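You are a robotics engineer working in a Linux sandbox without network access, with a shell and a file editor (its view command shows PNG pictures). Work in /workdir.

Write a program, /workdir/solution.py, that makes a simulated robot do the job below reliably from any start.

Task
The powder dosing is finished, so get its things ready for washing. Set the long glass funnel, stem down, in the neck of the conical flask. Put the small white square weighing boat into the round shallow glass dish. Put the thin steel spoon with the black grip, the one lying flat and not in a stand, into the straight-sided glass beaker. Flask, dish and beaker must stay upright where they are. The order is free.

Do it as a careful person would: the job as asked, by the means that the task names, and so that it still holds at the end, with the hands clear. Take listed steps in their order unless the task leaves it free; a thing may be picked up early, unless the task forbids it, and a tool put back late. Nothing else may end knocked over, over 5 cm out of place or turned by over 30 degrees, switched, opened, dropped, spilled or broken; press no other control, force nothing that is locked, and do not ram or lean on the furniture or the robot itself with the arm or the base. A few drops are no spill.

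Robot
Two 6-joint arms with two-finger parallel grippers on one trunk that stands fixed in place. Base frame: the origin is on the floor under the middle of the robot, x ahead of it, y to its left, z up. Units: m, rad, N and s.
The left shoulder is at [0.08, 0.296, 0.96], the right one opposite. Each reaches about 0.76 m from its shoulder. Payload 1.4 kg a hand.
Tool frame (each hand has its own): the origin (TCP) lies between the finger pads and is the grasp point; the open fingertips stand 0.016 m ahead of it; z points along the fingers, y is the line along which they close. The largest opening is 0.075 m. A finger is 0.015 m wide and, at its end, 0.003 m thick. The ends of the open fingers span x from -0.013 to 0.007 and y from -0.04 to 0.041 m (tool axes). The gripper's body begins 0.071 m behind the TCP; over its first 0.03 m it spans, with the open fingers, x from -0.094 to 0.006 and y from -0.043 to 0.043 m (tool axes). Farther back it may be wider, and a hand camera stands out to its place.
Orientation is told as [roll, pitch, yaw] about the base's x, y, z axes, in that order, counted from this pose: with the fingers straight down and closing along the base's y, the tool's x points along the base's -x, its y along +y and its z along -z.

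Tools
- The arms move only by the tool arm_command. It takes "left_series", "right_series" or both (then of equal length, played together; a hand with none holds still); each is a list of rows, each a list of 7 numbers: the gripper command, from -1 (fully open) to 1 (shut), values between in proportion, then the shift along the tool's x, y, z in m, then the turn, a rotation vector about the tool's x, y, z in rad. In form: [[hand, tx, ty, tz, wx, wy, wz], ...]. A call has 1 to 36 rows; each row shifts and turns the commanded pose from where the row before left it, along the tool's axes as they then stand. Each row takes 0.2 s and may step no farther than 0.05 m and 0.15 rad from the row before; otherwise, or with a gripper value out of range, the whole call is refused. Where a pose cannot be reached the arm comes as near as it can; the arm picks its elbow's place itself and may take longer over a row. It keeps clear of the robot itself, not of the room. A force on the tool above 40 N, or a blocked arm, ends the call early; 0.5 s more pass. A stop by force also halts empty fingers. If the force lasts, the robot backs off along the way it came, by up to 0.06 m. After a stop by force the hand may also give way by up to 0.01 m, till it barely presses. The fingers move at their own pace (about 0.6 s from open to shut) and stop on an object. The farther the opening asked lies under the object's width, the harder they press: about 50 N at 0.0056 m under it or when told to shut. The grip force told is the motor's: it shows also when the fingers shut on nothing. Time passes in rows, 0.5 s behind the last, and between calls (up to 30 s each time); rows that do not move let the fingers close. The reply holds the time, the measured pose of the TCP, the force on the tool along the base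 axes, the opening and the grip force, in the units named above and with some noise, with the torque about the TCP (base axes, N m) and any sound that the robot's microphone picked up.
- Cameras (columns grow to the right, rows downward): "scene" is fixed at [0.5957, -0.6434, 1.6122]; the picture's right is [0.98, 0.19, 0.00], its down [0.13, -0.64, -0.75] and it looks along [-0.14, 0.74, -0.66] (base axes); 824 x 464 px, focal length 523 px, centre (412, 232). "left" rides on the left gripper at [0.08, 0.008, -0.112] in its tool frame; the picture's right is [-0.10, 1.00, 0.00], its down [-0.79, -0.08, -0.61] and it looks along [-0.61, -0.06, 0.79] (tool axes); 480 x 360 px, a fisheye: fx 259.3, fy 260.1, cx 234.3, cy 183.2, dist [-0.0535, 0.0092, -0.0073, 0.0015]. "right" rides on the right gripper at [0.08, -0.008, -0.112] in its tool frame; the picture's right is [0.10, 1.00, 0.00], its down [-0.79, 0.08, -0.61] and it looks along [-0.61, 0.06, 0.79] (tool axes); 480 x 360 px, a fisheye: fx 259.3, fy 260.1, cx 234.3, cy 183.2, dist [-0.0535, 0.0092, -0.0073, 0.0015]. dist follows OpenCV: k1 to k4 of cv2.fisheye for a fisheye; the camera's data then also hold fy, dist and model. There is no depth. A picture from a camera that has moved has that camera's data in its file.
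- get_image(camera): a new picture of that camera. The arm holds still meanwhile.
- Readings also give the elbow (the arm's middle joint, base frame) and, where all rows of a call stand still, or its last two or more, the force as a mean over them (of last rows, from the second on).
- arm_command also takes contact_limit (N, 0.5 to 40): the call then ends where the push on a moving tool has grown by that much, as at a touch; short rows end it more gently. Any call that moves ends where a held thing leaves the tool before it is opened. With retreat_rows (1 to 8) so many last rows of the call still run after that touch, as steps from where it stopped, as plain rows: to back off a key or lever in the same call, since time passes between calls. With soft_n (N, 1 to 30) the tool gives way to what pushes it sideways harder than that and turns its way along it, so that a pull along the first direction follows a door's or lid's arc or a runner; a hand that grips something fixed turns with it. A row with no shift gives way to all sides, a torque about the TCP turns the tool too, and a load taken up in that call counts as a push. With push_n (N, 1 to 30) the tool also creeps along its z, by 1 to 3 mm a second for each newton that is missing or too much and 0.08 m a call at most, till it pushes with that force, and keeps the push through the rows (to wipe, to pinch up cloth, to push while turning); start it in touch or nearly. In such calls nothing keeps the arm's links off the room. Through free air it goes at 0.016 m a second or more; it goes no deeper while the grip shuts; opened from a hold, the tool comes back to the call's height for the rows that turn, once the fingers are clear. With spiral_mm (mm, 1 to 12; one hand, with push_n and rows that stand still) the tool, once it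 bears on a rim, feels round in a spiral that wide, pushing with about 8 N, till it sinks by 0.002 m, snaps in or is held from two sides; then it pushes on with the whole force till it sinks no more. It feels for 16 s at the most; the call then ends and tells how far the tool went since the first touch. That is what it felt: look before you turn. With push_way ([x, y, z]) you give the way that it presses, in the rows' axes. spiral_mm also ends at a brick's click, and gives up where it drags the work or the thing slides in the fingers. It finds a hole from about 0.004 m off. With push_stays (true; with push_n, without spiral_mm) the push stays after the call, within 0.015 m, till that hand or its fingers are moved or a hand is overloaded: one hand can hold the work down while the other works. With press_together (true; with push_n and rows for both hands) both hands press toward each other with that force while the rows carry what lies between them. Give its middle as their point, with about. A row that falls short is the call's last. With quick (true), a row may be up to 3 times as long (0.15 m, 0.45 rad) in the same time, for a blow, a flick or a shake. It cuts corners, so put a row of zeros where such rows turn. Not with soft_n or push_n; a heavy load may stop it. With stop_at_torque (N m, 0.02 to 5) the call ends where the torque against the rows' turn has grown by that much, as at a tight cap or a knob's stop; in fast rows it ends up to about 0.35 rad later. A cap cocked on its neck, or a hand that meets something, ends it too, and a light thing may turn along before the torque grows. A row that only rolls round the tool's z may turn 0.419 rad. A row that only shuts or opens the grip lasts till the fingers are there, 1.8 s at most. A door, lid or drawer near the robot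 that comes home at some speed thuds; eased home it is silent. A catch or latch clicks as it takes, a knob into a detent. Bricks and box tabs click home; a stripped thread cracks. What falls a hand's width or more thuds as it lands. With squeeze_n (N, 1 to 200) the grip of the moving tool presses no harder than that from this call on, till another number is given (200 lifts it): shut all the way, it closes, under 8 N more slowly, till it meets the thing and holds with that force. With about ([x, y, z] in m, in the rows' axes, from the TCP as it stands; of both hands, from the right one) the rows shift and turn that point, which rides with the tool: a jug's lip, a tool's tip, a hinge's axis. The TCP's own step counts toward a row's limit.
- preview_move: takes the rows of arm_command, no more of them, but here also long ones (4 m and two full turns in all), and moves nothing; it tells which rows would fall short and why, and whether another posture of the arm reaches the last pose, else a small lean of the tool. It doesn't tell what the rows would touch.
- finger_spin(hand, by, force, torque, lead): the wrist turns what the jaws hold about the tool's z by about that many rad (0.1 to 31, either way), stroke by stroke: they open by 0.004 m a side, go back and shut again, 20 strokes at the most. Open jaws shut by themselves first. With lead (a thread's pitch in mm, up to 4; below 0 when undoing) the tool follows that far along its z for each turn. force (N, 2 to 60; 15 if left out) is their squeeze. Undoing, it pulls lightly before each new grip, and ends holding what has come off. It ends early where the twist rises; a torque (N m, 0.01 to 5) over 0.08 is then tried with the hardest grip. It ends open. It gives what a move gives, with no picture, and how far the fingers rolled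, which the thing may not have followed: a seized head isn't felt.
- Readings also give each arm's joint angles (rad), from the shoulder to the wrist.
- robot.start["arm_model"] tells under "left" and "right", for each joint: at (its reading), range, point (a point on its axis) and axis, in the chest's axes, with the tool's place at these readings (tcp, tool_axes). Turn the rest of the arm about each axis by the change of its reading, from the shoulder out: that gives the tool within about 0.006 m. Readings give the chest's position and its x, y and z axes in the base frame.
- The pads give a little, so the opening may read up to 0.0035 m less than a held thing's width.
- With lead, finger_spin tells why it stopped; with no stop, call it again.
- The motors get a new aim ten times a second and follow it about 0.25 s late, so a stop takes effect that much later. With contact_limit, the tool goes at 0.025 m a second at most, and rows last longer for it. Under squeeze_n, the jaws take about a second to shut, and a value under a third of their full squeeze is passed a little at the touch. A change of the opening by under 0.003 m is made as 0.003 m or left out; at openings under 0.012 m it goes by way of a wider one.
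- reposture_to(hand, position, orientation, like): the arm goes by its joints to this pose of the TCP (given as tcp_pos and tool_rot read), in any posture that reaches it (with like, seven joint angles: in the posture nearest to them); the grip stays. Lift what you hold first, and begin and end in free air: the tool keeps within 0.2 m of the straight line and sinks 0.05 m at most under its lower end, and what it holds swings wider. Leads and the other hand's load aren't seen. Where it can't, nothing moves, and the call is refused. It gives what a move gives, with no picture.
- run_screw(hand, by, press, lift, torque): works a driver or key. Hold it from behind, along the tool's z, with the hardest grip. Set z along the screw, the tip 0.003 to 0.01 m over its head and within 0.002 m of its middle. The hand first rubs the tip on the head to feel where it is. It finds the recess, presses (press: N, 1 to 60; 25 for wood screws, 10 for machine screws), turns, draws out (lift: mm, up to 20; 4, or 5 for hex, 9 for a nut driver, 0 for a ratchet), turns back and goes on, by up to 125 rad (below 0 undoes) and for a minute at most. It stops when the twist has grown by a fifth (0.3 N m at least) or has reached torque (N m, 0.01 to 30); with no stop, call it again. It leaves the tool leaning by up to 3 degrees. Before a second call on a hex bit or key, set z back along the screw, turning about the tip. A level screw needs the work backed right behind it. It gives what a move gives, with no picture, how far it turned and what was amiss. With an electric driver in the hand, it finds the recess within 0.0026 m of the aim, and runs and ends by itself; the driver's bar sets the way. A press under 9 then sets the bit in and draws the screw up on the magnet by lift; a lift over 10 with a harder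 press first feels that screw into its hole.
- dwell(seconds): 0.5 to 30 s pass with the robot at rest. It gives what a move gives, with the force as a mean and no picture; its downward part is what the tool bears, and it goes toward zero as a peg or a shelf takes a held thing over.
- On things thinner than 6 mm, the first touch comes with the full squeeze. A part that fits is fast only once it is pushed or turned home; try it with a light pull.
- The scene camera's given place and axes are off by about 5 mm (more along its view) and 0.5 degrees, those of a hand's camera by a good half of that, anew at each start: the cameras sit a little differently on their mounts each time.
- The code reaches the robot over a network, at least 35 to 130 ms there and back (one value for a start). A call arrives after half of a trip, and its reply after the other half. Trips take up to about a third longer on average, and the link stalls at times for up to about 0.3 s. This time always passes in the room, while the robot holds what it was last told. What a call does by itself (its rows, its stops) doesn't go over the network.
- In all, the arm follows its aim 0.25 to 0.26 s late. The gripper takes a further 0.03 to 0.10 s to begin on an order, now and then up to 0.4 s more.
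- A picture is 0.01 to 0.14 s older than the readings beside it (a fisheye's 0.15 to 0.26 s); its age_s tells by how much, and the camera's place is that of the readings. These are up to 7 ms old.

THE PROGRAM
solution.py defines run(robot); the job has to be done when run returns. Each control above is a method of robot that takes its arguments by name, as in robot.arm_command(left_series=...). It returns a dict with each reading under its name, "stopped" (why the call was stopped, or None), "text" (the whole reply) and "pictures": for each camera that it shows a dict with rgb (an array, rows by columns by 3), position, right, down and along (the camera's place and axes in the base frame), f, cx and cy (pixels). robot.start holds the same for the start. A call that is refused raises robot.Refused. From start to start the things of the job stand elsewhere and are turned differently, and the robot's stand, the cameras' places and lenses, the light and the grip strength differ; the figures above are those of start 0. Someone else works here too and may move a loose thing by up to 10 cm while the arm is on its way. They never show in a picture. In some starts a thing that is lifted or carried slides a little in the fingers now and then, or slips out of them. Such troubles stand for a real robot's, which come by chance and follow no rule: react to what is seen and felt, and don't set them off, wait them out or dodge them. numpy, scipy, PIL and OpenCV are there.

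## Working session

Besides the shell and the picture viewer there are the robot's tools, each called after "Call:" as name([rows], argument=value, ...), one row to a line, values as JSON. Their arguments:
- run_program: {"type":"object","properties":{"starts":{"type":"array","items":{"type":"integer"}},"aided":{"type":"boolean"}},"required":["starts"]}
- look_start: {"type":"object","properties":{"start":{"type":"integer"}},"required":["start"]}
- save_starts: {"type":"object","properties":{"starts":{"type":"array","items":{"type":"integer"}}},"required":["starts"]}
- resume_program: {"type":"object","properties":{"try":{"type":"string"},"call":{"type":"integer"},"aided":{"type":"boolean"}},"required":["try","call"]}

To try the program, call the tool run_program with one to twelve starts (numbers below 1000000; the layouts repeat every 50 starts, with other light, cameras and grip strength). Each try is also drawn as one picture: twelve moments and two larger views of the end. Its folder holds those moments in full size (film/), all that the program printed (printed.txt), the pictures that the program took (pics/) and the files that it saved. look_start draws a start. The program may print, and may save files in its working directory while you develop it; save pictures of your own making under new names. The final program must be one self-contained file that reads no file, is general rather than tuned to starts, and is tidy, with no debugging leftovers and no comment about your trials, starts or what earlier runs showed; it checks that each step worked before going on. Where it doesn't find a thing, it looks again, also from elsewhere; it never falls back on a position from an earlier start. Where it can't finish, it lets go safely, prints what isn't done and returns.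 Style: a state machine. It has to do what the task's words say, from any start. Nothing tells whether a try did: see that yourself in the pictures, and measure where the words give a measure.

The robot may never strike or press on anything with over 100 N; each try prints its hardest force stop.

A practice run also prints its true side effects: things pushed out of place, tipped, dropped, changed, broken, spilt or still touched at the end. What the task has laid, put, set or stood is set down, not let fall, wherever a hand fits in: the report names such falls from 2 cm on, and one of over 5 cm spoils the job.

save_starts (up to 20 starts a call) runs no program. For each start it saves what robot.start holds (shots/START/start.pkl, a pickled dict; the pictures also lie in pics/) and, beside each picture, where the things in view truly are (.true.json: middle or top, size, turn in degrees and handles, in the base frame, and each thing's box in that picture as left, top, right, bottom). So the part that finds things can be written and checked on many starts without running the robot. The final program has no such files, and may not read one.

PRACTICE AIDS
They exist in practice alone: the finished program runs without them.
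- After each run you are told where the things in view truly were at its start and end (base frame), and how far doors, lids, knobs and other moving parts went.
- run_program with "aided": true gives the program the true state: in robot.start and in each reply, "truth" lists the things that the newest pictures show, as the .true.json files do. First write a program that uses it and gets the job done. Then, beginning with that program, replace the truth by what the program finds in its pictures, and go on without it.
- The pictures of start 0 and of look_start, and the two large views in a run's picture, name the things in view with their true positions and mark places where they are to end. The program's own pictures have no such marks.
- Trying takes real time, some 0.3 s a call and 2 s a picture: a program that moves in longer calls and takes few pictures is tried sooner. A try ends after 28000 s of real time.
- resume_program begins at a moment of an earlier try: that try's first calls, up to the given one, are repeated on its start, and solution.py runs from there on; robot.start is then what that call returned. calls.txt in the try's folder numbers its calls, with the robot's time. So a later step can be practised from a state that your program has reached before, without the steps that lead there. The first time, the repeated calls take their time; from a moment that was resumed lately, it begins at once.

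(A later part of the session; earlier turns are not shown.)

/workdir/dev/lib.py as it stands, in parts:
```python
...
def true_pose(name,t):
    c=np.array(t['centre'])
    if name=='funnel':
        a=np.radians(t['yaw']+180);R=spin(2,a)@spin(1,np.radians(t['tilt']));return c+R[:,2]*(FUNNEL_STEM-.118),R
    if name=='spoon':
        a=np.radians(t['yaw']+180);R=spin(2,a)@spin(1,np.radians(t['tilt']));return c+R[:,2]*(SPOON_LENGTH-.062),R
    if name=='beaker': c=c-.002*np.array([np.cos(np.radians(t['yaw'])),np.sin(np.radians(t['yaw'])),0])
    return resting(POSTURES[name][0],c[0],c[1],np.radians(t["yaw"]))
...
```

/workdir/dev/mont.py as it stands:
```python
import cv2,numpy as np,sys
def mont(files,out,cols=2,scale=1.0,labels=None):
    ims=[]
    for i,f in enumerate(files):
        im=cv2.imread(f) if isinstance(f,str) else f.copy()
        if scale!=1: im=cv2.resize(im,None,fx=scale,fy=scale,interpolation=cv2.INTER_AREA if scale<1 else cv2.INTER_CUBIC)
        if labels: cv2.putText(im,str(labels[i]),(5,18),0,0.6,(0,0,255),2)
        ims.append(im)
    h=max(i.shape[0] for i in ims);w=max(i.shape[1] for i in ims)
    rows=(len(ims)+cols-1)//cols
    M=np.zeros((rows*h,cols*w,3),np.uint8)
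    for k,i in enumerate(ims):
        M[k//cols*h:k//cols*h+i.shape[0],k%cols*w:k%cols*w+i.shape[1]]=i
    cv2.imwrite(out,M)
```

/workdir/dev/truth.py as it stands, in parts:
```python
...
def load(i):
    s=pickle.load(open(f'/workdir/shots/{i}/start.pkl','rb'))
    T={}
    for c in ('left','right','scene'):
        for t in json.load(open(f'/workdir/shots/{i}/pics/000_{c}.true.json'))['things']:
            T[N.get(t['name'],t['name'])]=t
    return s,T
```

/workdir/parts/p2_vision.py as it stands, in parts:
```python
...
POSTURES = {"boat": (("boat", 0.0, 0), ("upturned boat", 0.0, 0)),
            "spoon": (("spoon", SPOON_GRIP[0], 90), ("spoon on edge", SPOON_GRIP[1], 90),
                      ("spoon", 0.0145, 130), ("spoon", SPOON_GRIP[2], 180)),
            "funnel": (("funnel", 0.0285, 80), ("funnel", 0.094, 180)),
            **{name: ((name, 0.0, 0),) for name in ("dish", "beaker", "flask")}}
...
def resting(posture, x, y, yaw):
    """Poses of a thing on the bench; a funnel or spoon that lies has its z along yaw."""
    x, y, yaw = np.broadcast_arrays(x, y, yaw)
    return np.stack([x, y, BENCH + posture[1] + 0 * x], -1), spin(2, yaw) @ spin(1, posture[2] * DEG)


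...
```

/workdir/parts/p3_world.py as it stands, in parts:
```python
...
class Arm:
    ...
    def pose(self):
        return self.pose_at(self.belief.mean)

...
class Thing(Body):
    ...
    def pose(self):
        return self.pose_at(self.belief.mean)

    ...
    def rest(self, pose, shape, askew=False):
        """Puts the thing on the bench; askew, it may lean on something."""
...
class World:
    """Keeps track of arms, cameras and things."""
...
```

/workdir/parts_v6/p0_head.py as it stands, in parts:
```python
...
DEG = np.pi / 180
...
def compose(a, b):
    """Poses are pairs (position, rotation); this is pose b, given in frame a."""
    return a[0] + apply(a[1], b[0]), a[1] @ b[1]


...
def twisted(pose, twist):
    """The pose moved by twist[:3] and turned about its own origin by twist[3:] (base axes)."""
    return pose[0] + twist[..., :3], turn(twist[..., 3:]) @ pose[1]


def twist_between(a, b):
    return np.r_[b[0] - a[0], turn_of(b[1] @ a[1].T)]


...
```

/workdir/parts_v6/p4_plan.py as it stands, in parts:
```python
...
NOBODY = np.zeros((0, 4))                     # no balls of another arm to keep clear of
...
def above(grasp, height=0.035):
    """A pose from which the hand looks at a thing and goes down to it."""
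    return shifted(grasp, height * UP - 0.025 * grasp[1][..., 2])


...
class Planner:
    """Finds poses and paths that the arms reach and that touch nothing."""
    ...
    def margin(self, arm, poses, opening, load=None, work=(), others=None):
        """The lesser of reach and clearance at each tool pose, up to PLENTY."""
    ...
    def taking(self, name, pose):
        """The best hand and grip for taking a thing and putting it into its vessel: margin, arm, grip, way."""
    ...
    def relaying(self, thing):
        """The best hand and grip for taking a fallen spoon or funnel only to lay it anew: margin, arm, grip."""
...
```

```bash
cd /workdir/dev; cat lib.py; cat truth.py; python - <<'E'
import pickle
d=pickle.load(open('fallen.pkl','rb'));print(type(d),len(d));print(d[0] if isinstance(d,list) else list(d.items())[0])
E
grep -l fallen.pkl *.py; for f in $(grep -l "relaying" t*.py | tail -2); do echo == $f; cat $f; done
```

```text
import glob,pickle,json,time
for _f in sorted(glob.glob('/workdir/parts/p*.py')): exec(compile(open(_f).read(),_f,'exec'))
from truth import load,N as TN
from mont import mont
np.set_printoptions(precision=4,suppress=True,linewidth=170)
def true_pose(name,t):
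    c=np.array(t['centre'])
    if name=='funnel':
        a=np.radians(t['yaw']+180);R=spin(2,a)@spin(1,np.radians(t['tilt']));return c+R[:,2]*(FUNNEL_STEM-.118),R
    if name=='spoon':
        a=np.radians(t['yaw']+180);R=spin(2,a)@spin(1,np.radians(t['tilt']));return c+R[:,2]*(SPOON_LENGTH-.062),R
    if name=='beaker': c=c-.002*np.array([np.cos(np.radians(t['yaw'])),np.sin(np.radians(t['yaw'])),0])
    return resting(POSTURES[name][0],c[0],c[1],np.radians(t["yaw"]))
def tdict(lst): return {TN.get(t['name'],t['name']):t for t in lst}
def draw(view,things,state,z=2,gain=1.0):
    g=view.gray
    im=cv2.resize(np.clip((g-np.median(g[g>100]))*gain+190 if gain!=1 else g,0,255).astype('u1'),None,fx=z,fy=z,interpolation=cv2.INTER_CUBIC);im=cv2.cvtColor(im,cv2.COLOR_GRAY2BGR)
    im[...,0]=np.where(cv2.resize(view.usable,None,fx=z,fy=z,interpolation=cv2.INTER_NEAREST)>0,im[...,0],np.minimum(im[...,0].astype(int)+60,255))
    for t in things:
        px,an,la,w,_=view.trace(t.name,compose(inverse(view.pose_at(state)),t.pose_at(state)))
        us=view.usable[view.cell(px)]
        for p,ww,l,u in zip(px,w,la,us):
            if ww>0 and abs(p).max()<3000: cv2.circle(im,(int((p[0]+.5)*z*4-2),int((p[1]+.5)*z*4-2)),4,[(0,0,255),(0,200,0),(0,200,0),(255,0,0)][l//12] if u else (0,200,200),-1,cv2.LINE_AA,2)
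    return im
def free_body(B,name,pose,L):
    sl=B.claim(6);return Body(name,sl,lambda x:twisted(pose,x[...,sl]*L))
def search(B,slots,pairs,n=3000,rng=np.random.default_rng(0),keep=False):
    best=None
    X=B.draws(slots,n,rng)
    sc=sum(v.match(t.name,t.pose_at(X),v.pose_at(X),2,2)[0] for v,t in pairs)-.003*(X[:,slots]**2).sum(1)
    for k in np.argsort(-sc)[:5]:
        x,c=B.fit(pairs,X[k]);s=sum(v.match(t.name,t.pose_at(x),v.pose_at(x))[0] for v,t in pairs)
        if best is None or s>best[0]: best=s,x
    return best
import kin
def rpose(r,h): return np.array(r[h+'_tcp_pos']),Rotation.from_euler('xyz',r[h+'_tool_rot']).as_matrix()@kin.DOWN

def runlog(name):
    d=sorted(glob.glob(f'/workdir/runs/{name}'))[-1];start,rep=pickle.load(open(d+'/log.pkl','rb'))
    for kind,k,x in rep:
        if kind=='get_image':
            for p in x['pictures'].values(): p['rgb']=cv2.imdecode(p['rgb'],1)
    return start,rep
import json,pickle,numpy as np
N={'glass funnel':'funnel','conical flask':'flask','white weighing boat':'boat','petri dish':'dish','powder spoon':'spoon','lab beaker':'beaker'}
def load(i):
    s=pickle.load(open(f'/workdir/shots/{i}/start.pkl','rb'))
    T={}
    for c in ('left','right','scene'):
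        for t in json.load(open(f'/workdir/shots/{i}/pics/000_{c}.true.json'))['things']:
            T[N.get(t['name'],t['name'])]=t
    return s,T
<class 'dict'> 4
('010_start14', [{'n': 25, 'name': 'scene', 'gray': array([[228.6, 230. , 233.4, ..., 226.4, 233.6, 231. ],
       [232.6, 233.4, 233.6, ..., 173.6, 227. , 233. ],
       [231.6, 233. , 233.4, ..., 130.6, 196.4, 229.6],
       ...,
       [199.4, 199.6, 200.4, ..., 143. , 140. , 137.6],
       [200.6, 200.4, 201.4, ..., 142.6, 142.4, 140. ],
       [202.4, 201.4, 200.6, ..., 144. , 143.4, 142. ]],
      shape=(464, 824), dtype=float16), 'usable': array([[0, 0, 0, ..., 0, 0, 0],
       [0, 0, 0, ..., 0, 0, 0],
       [0, 0, 0, ..., 0, 0, 0],
       ...,
       [0, 0, 0, ..., 0, 0, 0],
       [0, 0, 0, ..., 0, 0, 0],
       [0, 0, 0, ..., 0, 0, 0]], shape=(464, 824), dtype=uint8), 'focal': array([480.9, 480.9]), 'centre': array([411.5, 231.5]), 'fisheye': None, 'cam': (array([0.71555622, 0.43934246, 1.8550047 ]), array([[-0.80177639,  0.49783063, -0.33063467],
       [ 0.59760141,  0.66304202, -0.45083015],
       [-0.00521238, -0.55905271, -0.82911573]])), 'pose': (array([ 0.48258434, -0.10902896,  0.924     ]), array([[ 6.10261427e-17, -8.19974031e-02,  9.96632543e-01],
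       [ 5.02089286e-18,  9.96632543e-01,  8.19974031e-02],
       [-1.00000000e+00,  0.00000000e+00,  6.12323400e-17]])), 'shape': 'spoon'}, {'n': 26, 'name': 'left', 'gray': array([[0.    , 1.    , 1.    , ..., 0.    , 0.    , 0.    ],
       [0.    , 0.    , 0.6665, ..., 0.    , 3.    , 3.334 ],
       [0.    , 0.    , 1.333 , ..., 0.    , 0.6665, 1.667 ],
       ...,
       [0.6665, 2.    , 0.6665, ..., 0.    , 0.    , 0.    ],
       [0.6665, 1.333 , 1.    , ..., 1.    , 0.    , 0.    ],
       [0.    , 1.667 , 0.6665, ..., 0.    , 0.    , 0.    ]],
      shape=(360, 480), dtype=float16), 'usable': array([[0, 0, 0, ..., 0, 0, 0],
       [0, 0, 0, ..., 0, 0, 0],
       [0, 0, 0, ..., 0, 0, 0],
       ...,
       [0, 0, 0, ..., 0, 0, 0],
       [0, 0, 0, ..., 0, 0, 0],
       [0, 0, 0, ..., 0, 0, 0]], shape=(360, 480), dtype=uint8), 'focal': array([259.3, 260.1]), 'centre': array([233.8, 182.7]), 'fisheye': array([-0.0535,  0.0092, -0.0073,  0.0015]), 'cam': (array([0.17245026, 0.30915218, 1.1646618 ]), array([[ 0.09733733,  0.29206162,  0.95143337],
       [ 0.99289328, -0.09426593, -0.0726421 ],
       [ 0.06847178,  0.95174258, -0.29916161]])), 'pose': (array([ 0.47865172, -0.10164549,  0.926     ]), array([[-9.99626073e-18, -9.86584515e-01, -1.63251327e-01],
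       [ 6.04108784e-17, -1.63251327e-01,  9.86584515e-01],
       [-1.00000000e+00,  0.00000000e+00,  6.12323400e-17]])), 'shape': 'spoon'}, {'n': 27, 'name': 'right', 'gray': array([[0.3333, 0.    , 0.    , ..., 0.    , 0.    , 3.    ],
       [1.    , 0.    , 1.667 , ..., 0.3333, 0.3333, 0.    ],
       [1.333 , 0.3333, 3.334 , ..., 0.    , 0.    , 0.    ],
       ...,
       [3.    , 0.    , 0.    , ..., 1.    , 2.666 , 0.    ],
       [1.333 , 1.    , 0.    , ..., 1.333 , 3.    , 1.333 ],
       [3.334 , 4.332 , 1.333 , ..., 3.334 , 1.    , 1.333 ]],
      shape=(360, 480), dtype=float16), 'usable': array([[0, 0, 0, ..., 0, 0, 0],
       [0, 0, 0, ..., 0, 0, 0],
       [0, 0, 0, ..., 0, 0, 0],
       ...,
       [0, 0, 0, ..., 0, 0, 0],
       [0, 0, 0, ..., 0, 0, 0],
       [0, 0, 0, ..., 0, 0, 0]], shape=(360, 480), dtype=uint8), 'focal': array([259.3, 260.1]), 'centre': array([233.8, 182.7]), 'fisheye': array([-0.0535,  0.0092, -0.0073,  0.0015]), 'cam': (array([ 0.1662005 , -0.309162  ,  1.16737116]), array([[-0.08686897,  0.29661429,  0.95103825],
       [ 0.99456033,  0.08089908,  0.06561314],
       [-0.05747632,  0.95156466, -0.30202843]])), 'pose': (array([ 0.48035159, -0.1091166 ,  0.924     ]), array([[-1.32858262e-17,  9.76177381e-01, -2.16974008e-01],
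       [-5.97736253e-17, -2.16974008e-01, -9.76177381e-01],
       [-1.00000000e+00,  0.00000000e+00,  6.12323400e-17]])), 'shape': 'spoon'}, {'n': 28, 'name': 'left', 'gray': array([[0.    , 0.    , 0.3333, ..., 0.    , 0.    , 1.667 ],
       [0.    , 0.    , 0.    , ..., 0.    , 0.    , 0.6665],
       [0.    , 0.    , 0.    , ..., 0.    , 0.    , 0.3333],
       ...,
       [0.3333, 0.    , 0.6665, ..., 0.    , 0.3333, 1.    ],
       [0.    , 1.    , 0.6665, ..., 0.    , 0.3333, 0.3333],
       [0.    , 0.    , 0.    , ..., 1.    , 2.666 , 3.    ]],
      shape=(360, 480), dtype=float16), 'usable': array([[0, 0, 0, ..., 0, 0, 0],
       [0, 0, 0, ..., 0, 0, 0],
       [0, 0, 0, ..., 0, 0, 0],
       ...,
       [0, 0, 0, ..., 0, 0, 0],
       [0, 0, 0, ..., 0, 0, 0],
       [0, 0, 0, ..., 0, 0, 0]], shape=(360, 480), dtype=uint8), 'focal': array([259.3, 260.1]), 'centre': array([233.8, 182.7]), 'fisheye': array([-0.0535,  0.0092, -0.0073,  0.0015]), 'cam': (array([0.28337592, 0.30613735, 1.1536351 ]), array([[ 0.08527814,  0.44595859,  0.8909818 ],
       [ 0.99525749, -0.08013019, -0.05515147],
       [ 0.04679927,  0.89145953, -0.45067698]])), 'pose': (array([ 0.48037266, -0.1090119 ,  0.924     ]), array([[-1.32601880e-17,  9.76270352e-01, -2.16555304e-01],
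       [-5.97793181e-17, -2.16555304e-01, -9.76270352e-01],
       [-1.00000000e+00,  0.00000000e+00,  6.12323400e-17]])), 'shape': 'spoon'}, {'n': 29, 'name': 'scene', 'gray': array([[227.6, 228.4, 231.6, ..., 224.4, 233.4, 233. ],
       [233. , 230. , 230. , ..., 170.6, 224. , 232.6],
       [231.6, 231.4, 233. , ..., 130. , 195. , 230. ],
       ...,
       [199.6, 200.6, 201.6, ..., 142.4, 139.6, 138.6],
       [201. , 202.6, 202.6, ..., 142.6, 141.4, 140. ],
       [202. , 202.4, 202. , ..., 145. , 143. , 141. ]],
      shape=(464, 824), dtype=float16), 'usable': array([[0, 0, 0, ..., 0, 0, 0],
       [0, 0, 0, ..., 0, 0, 0],
       [0, 0, 0, ..., 0, 0, 0],
       ...,
       [0, 0, 0, ..., 0, 0, 0],
       [0, 0, 0, ..., 0, 0, 0],
       [0, 0, 0, ..., 0, 0, 0]], shape=(464, 824), dtype=uint8), 'focal': array([480.9, 480.9]), 'centre': array([411.5, 231.5]), 'fisheye': None, 'cam': (array([0.71541721, 0.43900805, 1.85518661]), array([[-0.80173395,  0.49796997, -0.33052774],
       [ 0.59765955,  0.66326271, -0.45042828],
       [-0.00507303, -0.5586667 , -0.82937674]])), 'pose': (array([ 0.48244923, -0.10891546,  0.924     ]), array([[ 6.10316008e-17, -8.09066721e-02,  9.96721682e-01],
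       [ 4.95410485e-18,  9.96721682e-01,  8.09066721e-02],
       [-1.00000000e+00,  0.00000000e+00,  6.12323400e-17]])), 'shape': 'spoon'}, {'n': 30, 'name': 'right', 'gray': array([[0.    , 0.6665, 1.333 , ..., 0.    , 0.    , 1.667 ],
       [1.667 , 3.    , 3.334 , ..., 0.    , 0.3333, 2.    ],
       [5.    , 1.667 , 2.666 , ..., 6.    , 2.666 , 0.    ],
       ...,
       [0.    , 0.    , 0.    , ..., 1.667 , 2.334 , 0.6665],
       [0.    , 0.    , 2.    , ..., 1.333 , 6.    , 8.336 ],
       [1.333 , 3.666 , 1.333 , ..., 0.    , 1.    , 3.    ]],
      shape=(360, 480), dtype=float16), 'usable': array([[0, 0, 0, ..., 0, 0, 0],
       [0, 0, 0, ..., 0, 0, 0],
       [0, 0, 0, ..., 0, 0, 0],
       ...,
       [0, 0, 0, ..., 0, 0, 0],
       [0, 0, 0, ..., 0, 0, 0],
       [0, 0, 0, ..., 0, 0, 0]], shape=(360, 480), dtype=uint8), 'focal': array([259.3, 260.1]), 'centre': array([233.8, 182.7]), 'fisheye': array([-0.0535,  0.0092, -0.0073,  0.0015]), 'cam': (array([ 0.28038748, -0.30878833,  1.15946355]), array([[-0.09017976,  0.45764852,  0.88454816],
       [ 0.995092  ,  0.07773426,  0.06123147],
       [-0.04073721,  0.88572863, -0.46241244]])), 'pose': (array([ 0.48270013, -0.10815285,  0.926     ]), array([[ 1.08446023e-17,  9.84191819e-01,  1.77105796e-01],
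       [-6.02643681e-17,  1.77105796e-01, -9.84191819e-01],
       [-1.00000000e+00,  0.00000000e+00,  6.12323400e-17]])), 'shape': 'spoon on edge'}, {'n': 31, 'name': 'scene', 'gray': array([[226. , 227.6, 229.4, ..., 225.6, 234.6, 231.4],
       [232. , 231.6, 230.4, ..., 170.4, 224.4, 233. ],
       [233. , 232. , 231. , ..., 129.4, 196. , 229.4],
       ...,
       [198.4, 199. , 199.6, ..., 143.6, 141.4, 138. ],
       [200.4, 199.6, 199.4, ..., 143.4, 143.4, 140.6],
       [199.6, 200.4, 200.4, ..., 145.4, 144.6, 141. ]],
      shape=(464, 824), dtype=float16), 'usable': array([[0, 0, 0, ..., 0, 0, 0],
       [0, 0, 0, ..., 0, 0, 0],
       [0, 0, 0, ..., 0, 0, 0],
       ...,
       [0, 0, 0, ..., 0, 0, 0],
       [0, 0, 0, ..., 0, 0, 0],
       [0, 0, 0, ..., 0, 0, 0]], shape=(464, 824), dtype=uint8), 'focal': array([480.9, 480.9]), 'centre': array([411.5, 231.5]), 'fisheye': None, 'cam': (array([0.71545804, 0.43909868, 1.85536271]), array([[-0.80161152,  0.49806986, -0.33067414],
       [ 0.59782421,  0.66316342, -0.45035596],
       [-0.00501774, -0.55869554, -0.82935766]])), 'pose': (array([ 0.48237517, -0.10885346,  0.924     ]), array([[ 6.10294091e-17, -8.13464269e-02,  9.96685888e-01],
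       [ 4.98103207e-18,  9.96685888e-01,  8.13464269e-02],
       [-1.00000000e+00,  0.00000000e+00,  6.12323400e-17]])), 'shape': 'spoon'}, {'n': 32, 'name': 'left', 'gray': array([[0.6665, 0.3333, 3.    , ..., 0.    , 1.333 , 0.    ],
       [1.333 , 0.    , 1.    , ..., 0.3333, 2.    , 0.    ],
       [0.    , 0.    , 0.    , ..., 0.3333, 0.    , 0.    ],
       ...,
       [0.6665, 0.    , 1.333 , ..., 0.6665, 0.    , 0.3333],
       [2.    , 0.6665, 0.6665, ..., 0.3333, 0.    , 0.6665],
       [0.6665, 0.3333, 1.    , ..., 1.    , 0.    , 1.    ]],
      shape=(360, 480), dtype=float16), 'usable': array([[0, 0, 0, ..., 0, 0, 0],
       [0, 0, 0, ..., 0, 0, 0],
       [0, 0, 0, ..., 0, 0, 0],
       ...,
       [0, 0, 0, ..., 0, 0, 0],
       [0, 0, 0, ..., 0, 0, 0],
       [0, 0, 0, ..., 0, 0, 0]], shape=(360, 480), dtype=uint8), 'focal': array([259.3, 260.1]), 'centre': array([233.8, 182.7]), 'fisheye': array([-0.0535,  0.0092, -0.0073,  0.0015]), 'cam': (array([0.34521451, 0.19607427, 1.16505384]), array([[ 0.42012381,  0.31884419,  0.84960836],
       [ 0.90583278, -0.20350639, -0.37155366],
       [ 0.054433  ,  0.92570164, -0.3743174 ]])), 'pose': (array([ 0.47939529, -0.10358413,  0.926     ]), array([[ 2.88839484e-17, -8.81753389e-01,  4.71710675e-01],
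       [ 5.39918233e-17,  4.71710675e-01,  8.81753389e-01],
       [-1.00000000e+00,  0.00000000e+00,  6.12323400e-17]])), 'shape': 'spoon on edge'}, {'n': 33, 'name': 'scene', 'gray': array([[227. , 227.6, 230.4, ..., 224.6, 233. , 233.6],
       [233.6, 232.4, 232.4, ..., 171.6, 224.6, 232.4],
       [232.4, 232.6, 233.6, ..., 131. , 196.4, 230.6],
       ...,
       [202.4, 202. , 201. , ..., 142.4, 139. , 139.6],
       [202.6, 201.4, 201.4, ..., 142.4, 142. , 141. ],
       [201.4, 201.4, 202.4, ..., 142.6, 142.6, 143.6]],
      shape=(464, 824), dtype=float16), 'usable': array([[0, 0, 0, ..., 0, 0, 0],
       [0, 0, 0, ..., 0, 0, 0],
       [0, 0, 0, ..., 0, 0, 0],
       ...,
       [0, 0, 0, ..., 0, 0, 0],
       [0, 0, 0, ..., 0, 0, 0],
       [0, 0, 0, ..., 0, 0, 0]], shape=(464, 824), dtype=uint8), 'focal': array([480.9, 480.9]), 'centre': array([411.5, 231.5]), 'fisheye': None, 'cam': (array([0.71529166, 0.43915245, 1.85525982]), array([[-0.80157023,  0.4982516 , -0.33050039],
       [ 0.5978771 ,  0.66304596, -0.45045869],
       [-0.00530481, -0.55867289, -0.82937113]])), 'pose': (array([ 0.48222046, -0.10890007,  0.924     ]), array([[ 6.10291046e-17, -8.14073296e-02,  9.96680915e-01],
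       [ 4.98476128e-18,  9.96680915e-01,  8.14073296e-02],
       [-1.00000000e+00,  0.00000000e+00,  6.12323400e-17]])), 'shape': 'spoon'}, {'n': 34, 'name': 'right', 'gray': array([[1.    , 3.666 , 3.    , ..., 3.    , 1.    , 0.    ],
       [3.334 , 1.    , 0.6665, ..., 0.3333, 1.667 , 0.    ],
       [2.334 , 1.333 , 0.    , ..., 0.    , 4.668 , 0.6665],
       ...,
       [1.333 , 1.667 , 1.333 , ..., 0.    , 1.    , 0.    ],
       [0.    , 0.6665, 0.    , ..., 0.3333, 0.3333, 0.3333],
       [2.    , 0.    , 0.    , ..., 0.    , 1.333 , 2.    ]],
      shape=(360, 480), dtype=float16), 'usable': array([[0, 0, 0, ..., 0, 0, 0],
       [0, 0, 0, ..., 0, 0, 0],
       [0, 0, 0, ..., 0, 0, 0],
       ...,
       [0, 0, 0, ..., 0, 0, 0],
       [0, 0, 0, ..., 0, 0, 0],
       [0, 0, 0, ..., 0, 0, 0]], shape=(360, 480), dtype=uint8), 'focal': array([259.3, 260.1]), 'centre': array([233.8, 182.7]), 'fisheye': array([-0.0535,  0.0092, -0.0073,  0.0015]), 'cam': (array([ 0.34432116, -0.20290059,  1.17176965]), array([[-0.41725353,  0.32856971,  0.84731425],
< truncated lines 221-515 >
..., 1.667 , 3.666 ],
       ...,
       [1.    , 0.    , 0.    , ..., 0.6665, 0.    , 0.    ],
       [2.334 , 0.    , 0.    , ..., 1.333 , 1.333 , 0.    ],
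       [1.333 , 0.    , 0.6665, ..., 0.6665, 1.333 , 0.6665]],
      shape=(360, 480), dtype=float16), 'usable': array([[0, 0, 0, ..., 0, 0, 0],
       [0, 0, 0, ..., 0, 0, 0],
       [0, 0, 0, ..., 0, 0, 0],
       ...,
       [0, 0, 0, ..., 0, 0, 0],
       [0, 0, 0, ..., 0, 0, 0],
       [0, 0, 0, ..., 0, 0, 0]], shape=(360, 480), dtype=uint8), 'focal': array([259.3, 260.1]), 'centre': array([233.8, 182.7]), 'fisheye': array([-0.0535,  0.0092, -0.0073,  0.0015]), 'cam': (array([0.48184797, 0.15893431, 1.05662904]), array([[ 0.97844118, -0.11501742,  0.17153382],
       [ 0.19296214,  0.21308966, -0.95778829],
       [ 0.07361025,  0.97023904,  0.2306897 ]])), 'pose': (array([ 0.48158667, -0.11039722,  0.926     ]), array([[ 3.26179149e-17, -8.46309828e-01,  5.32690976e-01],
       [ 5.18215311e-17,  5.32690976e-01,  8.46309828e-01],
       [-1.00000000e+00,  0.00000000e+00,  6.12323400e-17]])), 'shape': 'spoon on edge'}, {'n': 53, 'name': 'scene', 'gray': array([[225.6, 226.4, 230.6, ..., 224.4, 233.6, 233. ],
       [232.4, 231.6, 231.4, ..., 172.4, 226.6, 233.6],
       [233.4, 232.4, 232.4, ..., 132. , 197. , 230.4],
       ...,
       [202.6, 201. , 200. , ..., 142.4, 138. , 138. ],
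       [203.4, 202. , 201.4, ..., 143.6, 143. , 140.4],
       [200.4, 201.6, 201.4, ..., 142.6, 144.6, 142.6]],
      shape=(464, 824), dtype=float16), 'usable': array([[0, 0, 0, ..., 0, 0, 0],
       [0, 0, 0, ..., 0, 0, 0],
       [0, 0, 0, ..., 0, 0, 0],
       ...,
       [0, 0, 0, ..., 0, 0, 0],
       [0, 0, 0, ..., 0, 0, 0],
       [0, 0, 0, ..., 0, 0, 0]], shape=(464, 824), dtype=uint8), 'focal': array([480.9, 480.9]), 'centre': array([411.5, 231.5]), 'fisheye': None, 'cam': (array([0.71530592, 0.43848322, 1.85620356]), array([[-0.80189003,  0.4978276 , -0.33036351],
       [ 0.59745564,  0.66408814, -0.44948159],
       [-0.00437385, -0.55781235, -0.82995557]])), 'pose': (array([ 0.48254042, -0.10850693,  0.924     ]), array([[ 6.10315292e-17, -8.09210909e-02,  9.96720511e-01],
       [ 4.95498775e-18,  9.96720511e-01,  8.09210909e-02],
       [-1.00000000e+00,  0.00000000e+00,  6.12323400e-17]])), 'shape': 'spoon'}, {'n': 54, 'name': 'left', 'gray': array([[1.667 , 0.    , 0.    , ..., 2.666 , 1.333 , 3.    ],
       [0.    , 0.    , 0.3333, ..., 0.3333, 1.    , 0.6665],
       [0.    , 0.    , 0.    , ..., 0.    , 0.    , 2.666 ],
       ...,
       [0.3333, 2.    , 0.    , ..., 0.    , 0.    , 0.    ],
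       [0.3333, 1.    , 0.    , ..., 0.    , 0.    , 0.    ],
       [0.3333, 0.6665, 1.333 , ..., 0.    , 0.    , 0.6665]],
      shape=(360, 480), dtype=float16), 'usable': array([[0, 0, 0, ..., 0, 0, 0],
       [0, 0, 0, ..., 0, 0, 0],
       [0, 0, 0, ..., 0, 0, 0],
       ...,
       [0, 0, 0, ..., 0, 0, 0],
       [0, 0, 0, ..., 0, 0, 0],
       [0, 0, 0, ..., 0, 0, 0]], shape=(360, 480), dtype=uint8), 'focal': array([259.3, 260.1]), 'centre': array([233.8, 182.7]), 'fisheye': array([-0.0535,  0.0092, -0.0073,  0.0015]), 'cam': (array([0.17207197, 0.30626513, 1.1624449 ]), array([[ 0.08783449,  0.29547103,  0.9513054 ],
       [ 0.99356933, -0.09448522, -0.06239007],
       [ 0.07144985,  0.95066788, -0.30187002]])), 'pose': (array([ 0.48278922, -0.10710228,  0.924     ]), array([[-9.79439795e-18, -9.87124363e-01, -1.59954657e-01],
       [ 6.04439346e-17, -1.59954657e-01,  9.87124363e-01],
       [-1.00000000e+00,  0.00000000e+00,  6.12323400e-17]])), 'shape': 'spoon on edge'}, {'n': 55, 'name': 'right', 'gray': array([[3.666 , 5.668 , 4.668 , ..., 0.    , 0.    , 2.666 ],
       [2.334 , 2.334 , 2.    , ..., 0.3333, 0.3333, 5.    ],
       [2.    , 0.    , 0.    , ..., 1.667 , 2.    , 0.3333],
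       ...,
       [0.6665, 0.6665, 2.666 , ..., 0.    , 0.    , 0.    ],
       [3.666 , 0.3333, 0.6665, ..., 0.    , 0.    , 0.3333],
       [0.3333, 0.    , 0.    , ..., 4.332 , 0.6665, 4.668 ]],
      shape=(360, 480), dtype=float16), 'usable': array([[0, 0, 0, ..., 0, 0, 0],
       [0, 0, 0, ..., 0, 0, 0],
       [0, 0, 0, ..., 0, 0, 0],
       ...,
       [0, 0, 0, ..., 0, 0, 0],
       [0, 0, 0, ..., 0, 0, 0],
       [0, 0, 0, ..., 0, 0, 0]], shape=(360, 480), dtype=uint8), 'focal': array([259.3, 260.1]), 'centre': array([233.8, 182.7]), 'fisheye': array([-0.0535,  0.0092, -0.0073,  0.0015]), 'cam': (array([ 0.16696972, -0.30787763,  1.16680993]), array([[-0.07534524,  0.29145085,  0.95361391],
       [ 0.99535257,  0.07949655,  0.05434667],
       [-0.05996963,  0.95327682, -0.29608604]])), 'pose': (array([ 0.47943999, -0.10732601,  0.926     ]), array([[-1.18759426e-17,  9.81011641e-01, -1.93948861e-01],
       [-6.00696383e-17, -1.93948861e-01, -9.81011641e-01],
       [-1.00000000e+00,  0.00000000e+00,  6.12323400e-17]])), 'shape': 'spoon on edge'}, {'n': 56, 'name': 'scene', 'gray': array([[228.6, 229.6, 231.4, ..., 226. , 235. , 232.6],
       [233.4, 233. , 233. , ..., 173. , 226.6, 232.4],
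       [232.6, 232.6, 233.4, ..., 131. , 197. , 230.6],
       ...,
       [201.4, 200.4, 201. , ..., 143. , 140.4, 140. ],
       [200.4, 201.6, 202. , ..., 144. , 143.6, 141. ],
       [201.6, 202.6, 202. , ..., 145.4, 147. , 144. ]],
      shape=(464, 824), dtype=float16), 'usable': array([[0, 0, 0, ..., 0, 0, 0],
       [0, 0, 0, ..., 0, 0, 0],
       [0, 0, 0, ..., 0, 0, 0],
       ...,
       [0, 0, 0, ..., 0, 0, 0],
       [0, 0, 0, ..., 0, 0, 0],
       [0, 0, 0, ..., 0, 0, 0]], shape=(464, 824), dtype=uint8), 'focal': array([480.9, 480.9]), 'centre': array([411.5, 231.5]), 'fisheye': None, 'cam': (array([0.71527558, 0.43849179, 1.85626013]), array([[-0.80180751,  0.49792986, -0.3304097 ],
       [ 0.59756667,  0.66407024, -0.44936043],
       [-0.00433473, -0.55774239, -0.83000279]])), 'pose': (array([ 0.48249508, -0.10837046,  0.924     ]), array([[ 6.10297689e-17, -8.12744079e-02,  9.96691763e-01],
       [ 4.97662217e-18,  9.96691763e-01,  8.12744079e-02],
       [-1.00000000e+00,  0.00000000e+00,  6.12323400e-17]])), 'shape': 'spoon'}, {'n': 57, 'name': 'left', 'gray': array([[1.    , 0.    , 3.    , ..., 0.    , 0.    , 0.    ],
       [0.    , 0.    , 0.    , ..., 0.    , 0.6665, 2.666 ],
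       [0.6665, 0.    , 0.    , ..., 0.    , 0.    , 0.    ],
       ...,
       [2.    , 0.3333, 0.    , ..., 0.    , 0.    , 0.    ],
       [2.666 , 1.667 , 0.    , ..., 0.3333, 0.3333, 0.    ],
       [0.    , 0.    , 0.    , ..., 0.    , 0.    , 0.    ]],
      shape=(360, 480), dtype=float16), 'usable': array([[0, 0, 0, ..., 0, 0, 0],
       [0, 0, 0, ..., 0, 0, 0],
       [0, 0, 0, ..., 0, 0, 0],
       ...,
       [0, 0, 0, ..., 0, 0, 0],
       [0, 0, 0, ..., 0, 0, 0],
       [0, 0, 0, ..., 0, 0, 0]], shape=(360, 480), dtype=uint8), 'focal': array([259.3, 260.1]), 'centre': array([233.8, 182.7]), 'fisheye': array([-0.0535,  0.0092, -0.0073,  0.0015]), 'cam': (array([0.48172868, 0.15809207, 1.05874208]), array([[ 0.97728665, -0.1206038 ,  0.1742571 ],
       [ 0.19600843,  0.20179005, -0.95961527],
       [ 0.0805699 ,  0.97197505,  0.22084608]])), 'pose': (array([ 0.48315832, -0.10872418,  0.926     ]), array([[ 3.46220578e-17, -8.24802380e-01,  5.65421113e-01],
       [ 5.05045797e-17,  5.65421113e-01,  8.24802380e-01],
       [-1.00000000e+00,  0.00000000e+00,  6.12323400e-17]])), 'shape': 'spoon on edge'}, {'n': 58, 'name': 'scene', 'gray': array([[227.4, 226.6, 230.4, ..., 223.4, 232.4, 233.6],
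       [232.4, 232.4, 232.6, ..., 170.6, 225.4, 234. ],
       [231.4, 232.4, 232.6, ..., 131. , 196.4, 231. ],
       ...,
       [200.4, 200.6, 199.4, ..., 142. , 139.6, 137.6],
       [199.4, 201. , 200.6, ..., 143. , 144. , 141. ],
       [200.4, 201.4, 201. , ..., 144.4, 145. , 141.4]],
      shape=(464, 824), dtype=float16), 'usable': array([[0, 0, 0, ..., 0, 0, 0],
       [0, 0, 0, ..., 0, 0, 0],
       [0, 0, 0, ..., 0, 0, 0],
       ...,
       [0, 0, 0, ..., 0, 0, 0],
       [0, 0, 0, ..., 0, 0, 0],
       [0, 0, 0, ..., 0, 0, 0]], shape=(464, 824), dtype=uint8), 'focal': array([480.9, 480.9]), 'centre': array([411.5, 231.5]), 'fisheye': None, 'cam': (array([0.71534367, 0.43881063, 1.85631189]), array([[-0.80185294,  0.49783706, -0.33043929],
       [ 0.59750523,  0.66398927, -0.44956173],
       [-0.00440035, -0.5579216 , -0.82988199]])), 'pose': (array([ 0.48247804, -0.10837156,  0.924     ]), array([[ 6.10312832e-17, -8.09705524e-02,  9.96716494e-01],
       [ 4.95801639e-18,  9.96716494e-01,  8.09705524e-02],
       [-1.00000000e+00,  0.00000000e+00,  6.12323400e-17]])), 'shape': 'spoon'}, {'n': 59, 'name': 'left', 'gray': array([[0.    , 0.    , 0.    , ..., 0.    , 0.    , 2.666 ],
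       [0.    , 0.    , 0.    , ..., 0.    , 0.3333, 0.    ],
       [0.    , 0.    , 0.3333, ..., 0.    , 0.3333, 0.3333],
       ...,
       [0.    , 0.3333, 1.    , ..., 0.    , 0.    , 0.    ],
       [0.    , 1.667 , 0.    , ..., 0.3333, 0.    , 0.    ],
       [1.333 , 1.667 , 0.6665, ..., 0.3333, 0.    , 0.    ]],
      shape=(360, 480), dtype=float16), 'usable': array([[0, 0, 0, ..., 0, 0, 0],
       [0, 0, 0, ..., 0, 0, 0],
       [0, 0, 0, ..., 0, 0, 0],
       ...,
       [0, 0, 0, ..., 0, 0, 0],
       [0, 0, 0, ..., 0, 0, 0],
       [0, 0, 0, ..., 0, 0, 0]], shape=(360, 480), dtype=uint8), 'focal': array([259.3, 260.1]), 'centre': array([233.8, 182.7]), 'fisheye': array([-0.0535,  0.0092, -0.0073,  0.0015]), 'cam': (array([0.1738731 , 0.30704608, 1.16109064]), array([[ 0.08730288,  0.28476472,  0.95461367],
       [ 0.99397175, -0.08869711, -0.06444365],
       [ 0.0663202 ,  0.95448514, -0.2907916 ]])), 'pose': (array([ 0.47814732, -0.10071282,  0.926     ]), array([[-9.94243020e-18, -9.86729581e-01, -1.62372207e-01],
       [ 6.04197612e-17, -1.62372207e-01,  9.86729581e-01],
       [-1.00000000e+00,  0.00000000e+00,  6.12323400e-17]])), 'shape': 'spoon'}, {'n': 60, 'name': 'right', 'gray': array([[0.6665, 3.334 , 2.    , ..., 0.    , 0.    , 0.    ],
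       [0.    , 0.    , 0.3333, ..., 0.3333, 0.3333, 0.    ],
       [1.333 , 0.    , 0.    , ..., 1.    , 0.    , 0.    ],
       ...,
       [0.    , 3.    , 1.333 , ..., 0.6665, 3.    , 1.333 ],
       [2.334 , 2.    , 0.3333, ..., 0.3333, 0.    , 0.    ],
       [2.334 , 2.334 , 0.3333, ..., 0.6665, 1.667 , 7.    ]],
      shape=(360, 480), dtype=float16), 'usable': array([[0, 0, 0, ..., 0, 0, 0],
       [0, 0, 0, ..., 0, 0, 0],
       [0, 0, 0, ..., 0, 0, 0],
       ...,
       [0, 0, 0, ..., 0, 0, 0],
       [0, 0, 0, ..., 0, 0, 0],
       [0, 0, 0, ..., 0, 0, 0]], shape=(360, 480), dtype=uint8), 'focal': array([259.3, 260.1]), 'centre': array([233.8, 182.7]), 'fisheye': array([-0.0535,  0.0092, -0.0073,  0.0015]), 'cam': (array([ 0.16696531, -0.30815963,  1.16665923]), array([[-0.07545177,  0.29090428,  0.95377237],
       [ 0.99535952,  0.07925765,  0.05456779],
       [-0.05971976,  0.95346365, -0.29553448]])), 'pose': (array([ 0.47851115, -0.10689099,  0.926     ]), array([[-1.24851459e-17,  9.78992157e-01, -2.03897906e-01],
       [-5.99459806e-17, -2.03897906e-01, -9.78992157e-01],
       [-1.00000000e+00,  0.00000000e+00,  6.12323400e-17]])), 'shape': 'spoon on edge'}, {'n': 61, 'name': 'scene', 'gray': array([[226.6, 228. , 231. , ..., 226. , 235.4, 231. ],
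       [232. , 232. , 232. , ..., 170.6, 225.6, 234. ],
       [231.6, 232.6, 232.4, ..., 128.4, 196. , 231.6],
       ...,
       [200.4, 199.6, 199.6, ..., 142.6, 142.4, 141.4],
       [201.4, 200. , 200.4, ..., 144.4, 145. , 142. ],
       [201.4, 201.4, 201.4, ..., 144.4, 143.4, 140.6]],
      shape=(464, 824), dtype=float16), 'usable': array([[0, 0, 0, ..., 0, 0, 0],
       [0, 0, 0, ..., 0, 0, 0],
       [0, 0, 0, ..., 0, 0, 0],
       ...,
       [0, 0, 0, ..., 0, 0, 0],
       [0, 0, 0, ..., 0, 0, 0],
       [0, 0, 0, ..., 0, 0, 0]], shape=(464, 824), dtype=uint8), 'focal': array([480.9, 480.9]), 'centre': array([411.5, 231.5]), 'fisheye': None, 'cam': (array([0.71533326, 0.43878271, 1.85638066]), array([[-0.80180773,  0.49790209, -0.330451  ],
       [ 0.59756609,  0.66399762, -0.44946849],
       [-0.00437262, -0.55785363, -0.82992783]])), 'pose': (array([ 0.4822537 , -0.10837153,  0.924     ]), array([[ 6.10331128e-17, -8.06019011e-02,  9.96746374e-01],
       [ 4.93544301e-18,  9.96746374e-01,  8.06019011e-02],
       [-1.00000000e+00,  0.00000000e+00,  6.12323400e-17]])), 'shape': 'spoon'}])
t33.py
t34.py
== t24b.py
import lib,sys
from lib import *
class R: pass
for i in (0,9,13,31):
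    R.start,T=load(i);W=World(R);P=Planner(W)
    for n,t in W.things.items(): t.rest(true_pose(n,T[n]),n)
    for n,post,yaw in (('spoon',3,20),('spoon',2,-20),('spoon',2,160),('spoon',2,90),('spoon',0,-100),('spoon',0,180),('funnel',0,180)):
        t=W.things[n];old=t.pose();t0=time.time()
        c=old[0]-(.05*old[1][:,2] if yaw>100 or yaw<-100 else 0)
        if i==31 and post==3: c=[.603,-.072]
        t.rest(resting(POSTURES[n][post],c[0],c[1],yaw*DEG),n)
        m=P.taking(n,t.pose())[0];r=P.relaying(t);s=f'{i} {n} {POSTURES[n][post][2]} {yaw}: direct {m*1000:.0f} relay {r[0]*1000:.0f}'
        if r[1]:
            w,m,p=P.laying(r[1],n,STEM[n],r[2],NOBODY)
            q=compose(p,inverse(r[2]));z=q[1][:,2];y=np.arctan2(z[1],z[0]);g=compose(t.pose(),r[2])
            s+=f' {r[1].hand} z{g[1][:,2].round(1)} to {q[0].round(2)} yaw {y/DEG:.0f} tilt {np.degrees(np.arccos(z[2])):.0f} z{p[1][:,2].round(1)} then {P.taking(n,resting(POSTURES[n][0],q[0][0],q[0][1],y))[0]*1000:.0f}'
        print(s,round(time.time()-t0,1),flush=True);t.rest(old,n)
== t59.py
"""relaying of an upside-down funnel"""
import sys,numpy as np,glob,lib,cv2,time
from truth import load
G={};exec(''.join(open(f).read() for f in sorted(glob.glob(f'/workdir/parts/p*.py'))),G);globals().update({k:v for k,v in G.items() if not k.startswith('__')})
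start,T=load(int(sys.argv[1]))
W=World(type('r',(),{'start':start}));P=Planner(W)
for n,t in W.things.items(): t.rest(lib.true_pose(n,T[n]),n)
for n in('boat','spoon'): W.things[n].known=False
f=W.things['funnel'];f.fallen=f.proven=True
for x in (.38,.425,.48,.55,.65):
  for y in (-.22,0,.1,.3):
    f.rest(resting(POSTURES['funnel'][1],x,y,0.3),'funnel');f.proven=True;t0=time.time()
    m=P.taking('funnel',f.pose())[0];mm,arm,grip=P.relaying(f)
    if grip is None: print(x,y,round(m,3),'none');continue
    p=compose(f.pose(),grip);w,lm,lp=P.laying(arm,'funnel','funnel',grip,NOBODY)
    lay=compose(lp,inverse(grip))
    print(x,y,round(m,3),'relay',round(mm,3),arm.hand,'z',p[0][2].round(3),'fingers',p[1][:,2].round(2),'toolx',p[1][:,0].round(2),'lay',lay[0][:2].round(2),round(np.degrees(yaw_of(lay))),'then',round(P.taking('funnel',resting(POSTURES['funnel'][0],*lay[0][:2],yaw_of(lay)))[0],3),round(time.time()-t0,1))
```

Call:
save_starts(starts=[40,41,42,43,44,45,46,47,48,49])

```text
shots/40: start.pkl, pics/000_scene.true.json, pics/000_right.true.json, pics/000_left.true.json
shots/41: start.pkl, pics/000_scene.true.json, pics/000_right.true.json, pics/000_left.true.json
shots/42: start.pkl, pics/000_scene.true.json, pics/000_right.true.json, pics/000_left.true.json
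shots/43: start.pkl, pics/000_scene.true.json, pics/000_right.true.json, pics/000_left.true.json
shots/44: start.pkl, pics/000_scene.true.json, pics/000_right.true.json, pics/000_left.true.json
shots/45: start.pkl, pics/000_scene.true.json, pics/000_right.true.json, pics/000_left.true.json
shots/46: start.pkl, pics/000_scene.true.json, pics/000_right.true.json, pics/000_left.true.json
shots/47: start.pkl, pics/000_scene.true.json, pics/000_right.true.json, pics/000_left.true.json
shots/48: start.pkl, pics/000_scene.true.json, pics/000_right.true.json, pics/000_left.true.json
shots/49: start.pkl, pics/000_scene.true.json, pics/000_right.true.json, pics/000_left.true.json
```

```bash
cd /workdir/dev; cat > t60.py <<'E'
"""clearance along descent and lift for the spoon that fell by the cabinet"""
from lib import *
start,T=load(49)
W=World(type('r',(),{'start':start}));P=Planner(W)
for n,t in W.things.items(): t.rest(true_pose(n,T[n]),n)
s=W.things['spoon'];s.fallen=True
for dx in (0,-.004,-.008,.004):
  for post in (0,1):
    s.rest(resting(POSTURES['spoon'][post],.651+dx,-.309,105*DEG),'spoon');s.proven=True
    m=P.taking('spoon',s.pose())[0];mm,arm,grip=P.relaying(s)
    print(dx,post,round(m,4),round(mm,4))
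    if grip is None: continue
    p=compose(s.pose(),grip);print('  cam',compose(p,arm.mount)[0].round(3),'fingers',p[1][:,2].round(2),'grip',grip[0].round(3))
    for h in (.035,.02):
        line=twisted(p,np.linspace(0,1,9)[:,None]*twist_between(p,above(p,h)))
        print('  ',h,(1000*P.margin(arm,line,.022,None,('spoon',),NOBODY)).round(1))
E
python t60.py
```

```text
0 0 -inf 0.0089
  cam [ 0.6   -0.22   0.955] fingers [ 0.54 -0.52 -0.66] grip [-0.006  0.003 -0.032]
   0.035 [ 8.9  7.3  5.4  4.3  2.9  3.8  6.7  8.2 10.5]
   0.02 [8.9 7.3 5.4 3.5 2.8 1.6 0.7 1.7 4.4]
0 1 -inf 0.0089
  cam [ 0.6   -0.22   0.957] fingers [ 0.54 -0.52 -0.66] grip [-0.006  0.003 -0.032]
   0.035 [ 8.9  7.3  5.5  4.3  3.3  5.   7.1  9.2 10.9]
   0.02 [8.9 7.3 5.4 3.8 2.9 1.6 1.4 3.1 5.6]
-0.004 0 -inf 0.0049
  cam [ 0.596 -0.22   0.955] fingers [ 0.54 -0.52 -0.66] grip [-0.006  0.003 -0.032]
   0.035 [ 4.9  3.3  1.5  0.3 -1.   0.7  3.3  5.3  7.8]
   0.02 [ 4.9  3.3  1.5 -0.4 -1.  -2.3 -3.  -0.9  2.2]
-0.004 1 -inf 0.0049
  cam [ 0.596 -0.22   0.957] fingers [ 0.54 -0.52 -0.66] grip [-0.006  0.003 -0.032]
   0.035 [ 4.9  3.3  1.6  0.3 -0.5  2.2  3.8  6.6  8.2]
   0.02 [ 4.9  3.3  1.5 -0.1 -1.  -2.3 -2.   0.7  2.4]
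-0.008 0 -inf 0.0009
  cam [ 0.592 -0.22   0.955] fingers [ 0.54 -0.52 -0.66] grip [-0.006  0.003 -0.032]
   0.035 [ 0.9 -0.7 -2.4 -3.6 -4.8 -1.6  0.   2.8  5.2]
   0.02 [ 0.9 -0.7 -2.4 -4.3 -4.9 -6.2 -6.2 -2.5 -0.9]
-0.008 1 -inf 0.0042
  cam [ 0.577 -0.452  0.993] fingers [ 0.84  0.22 -0.5 ] grip [-0.005  0.009 -0.042]
   0.035 [4.2 4.8 5.5 6.2 6.5 6.9 7.4 7.8 8.3]
   0.02 [4.2 4.8 4.9 5.3 6.5 6.9 7.4 7.8 8.3]
0.004 0 -inf 0.0129
  cam [ 0.604 -0.22   0.955] fingers [ 0.54 -0.52 -0.66] grip [-0.006  0.003 -0.032]
   0.035 [12.9 11.3  9.4  8.3  6.9  7.2  9.9 11.2 13.4]
   0.02 [12.9 11.3  9.4  7.5  6.5  5.5  4.5  4.9  6.8]
0.004 1 -inf 0.0129
  cam [ 0.604 -0.22   0.957] fingers [ 0.54 -0.52 -0.66] grip [-0.006  0.003 -0.032]
   0.035 [12.9 11.3  9.5  8.3  7.1  8.2 10.5 12.1 13.7]
   0.02 [12.9 11.3  9.4  7.7  6.8  5.5  5.   6.   8.3]
```

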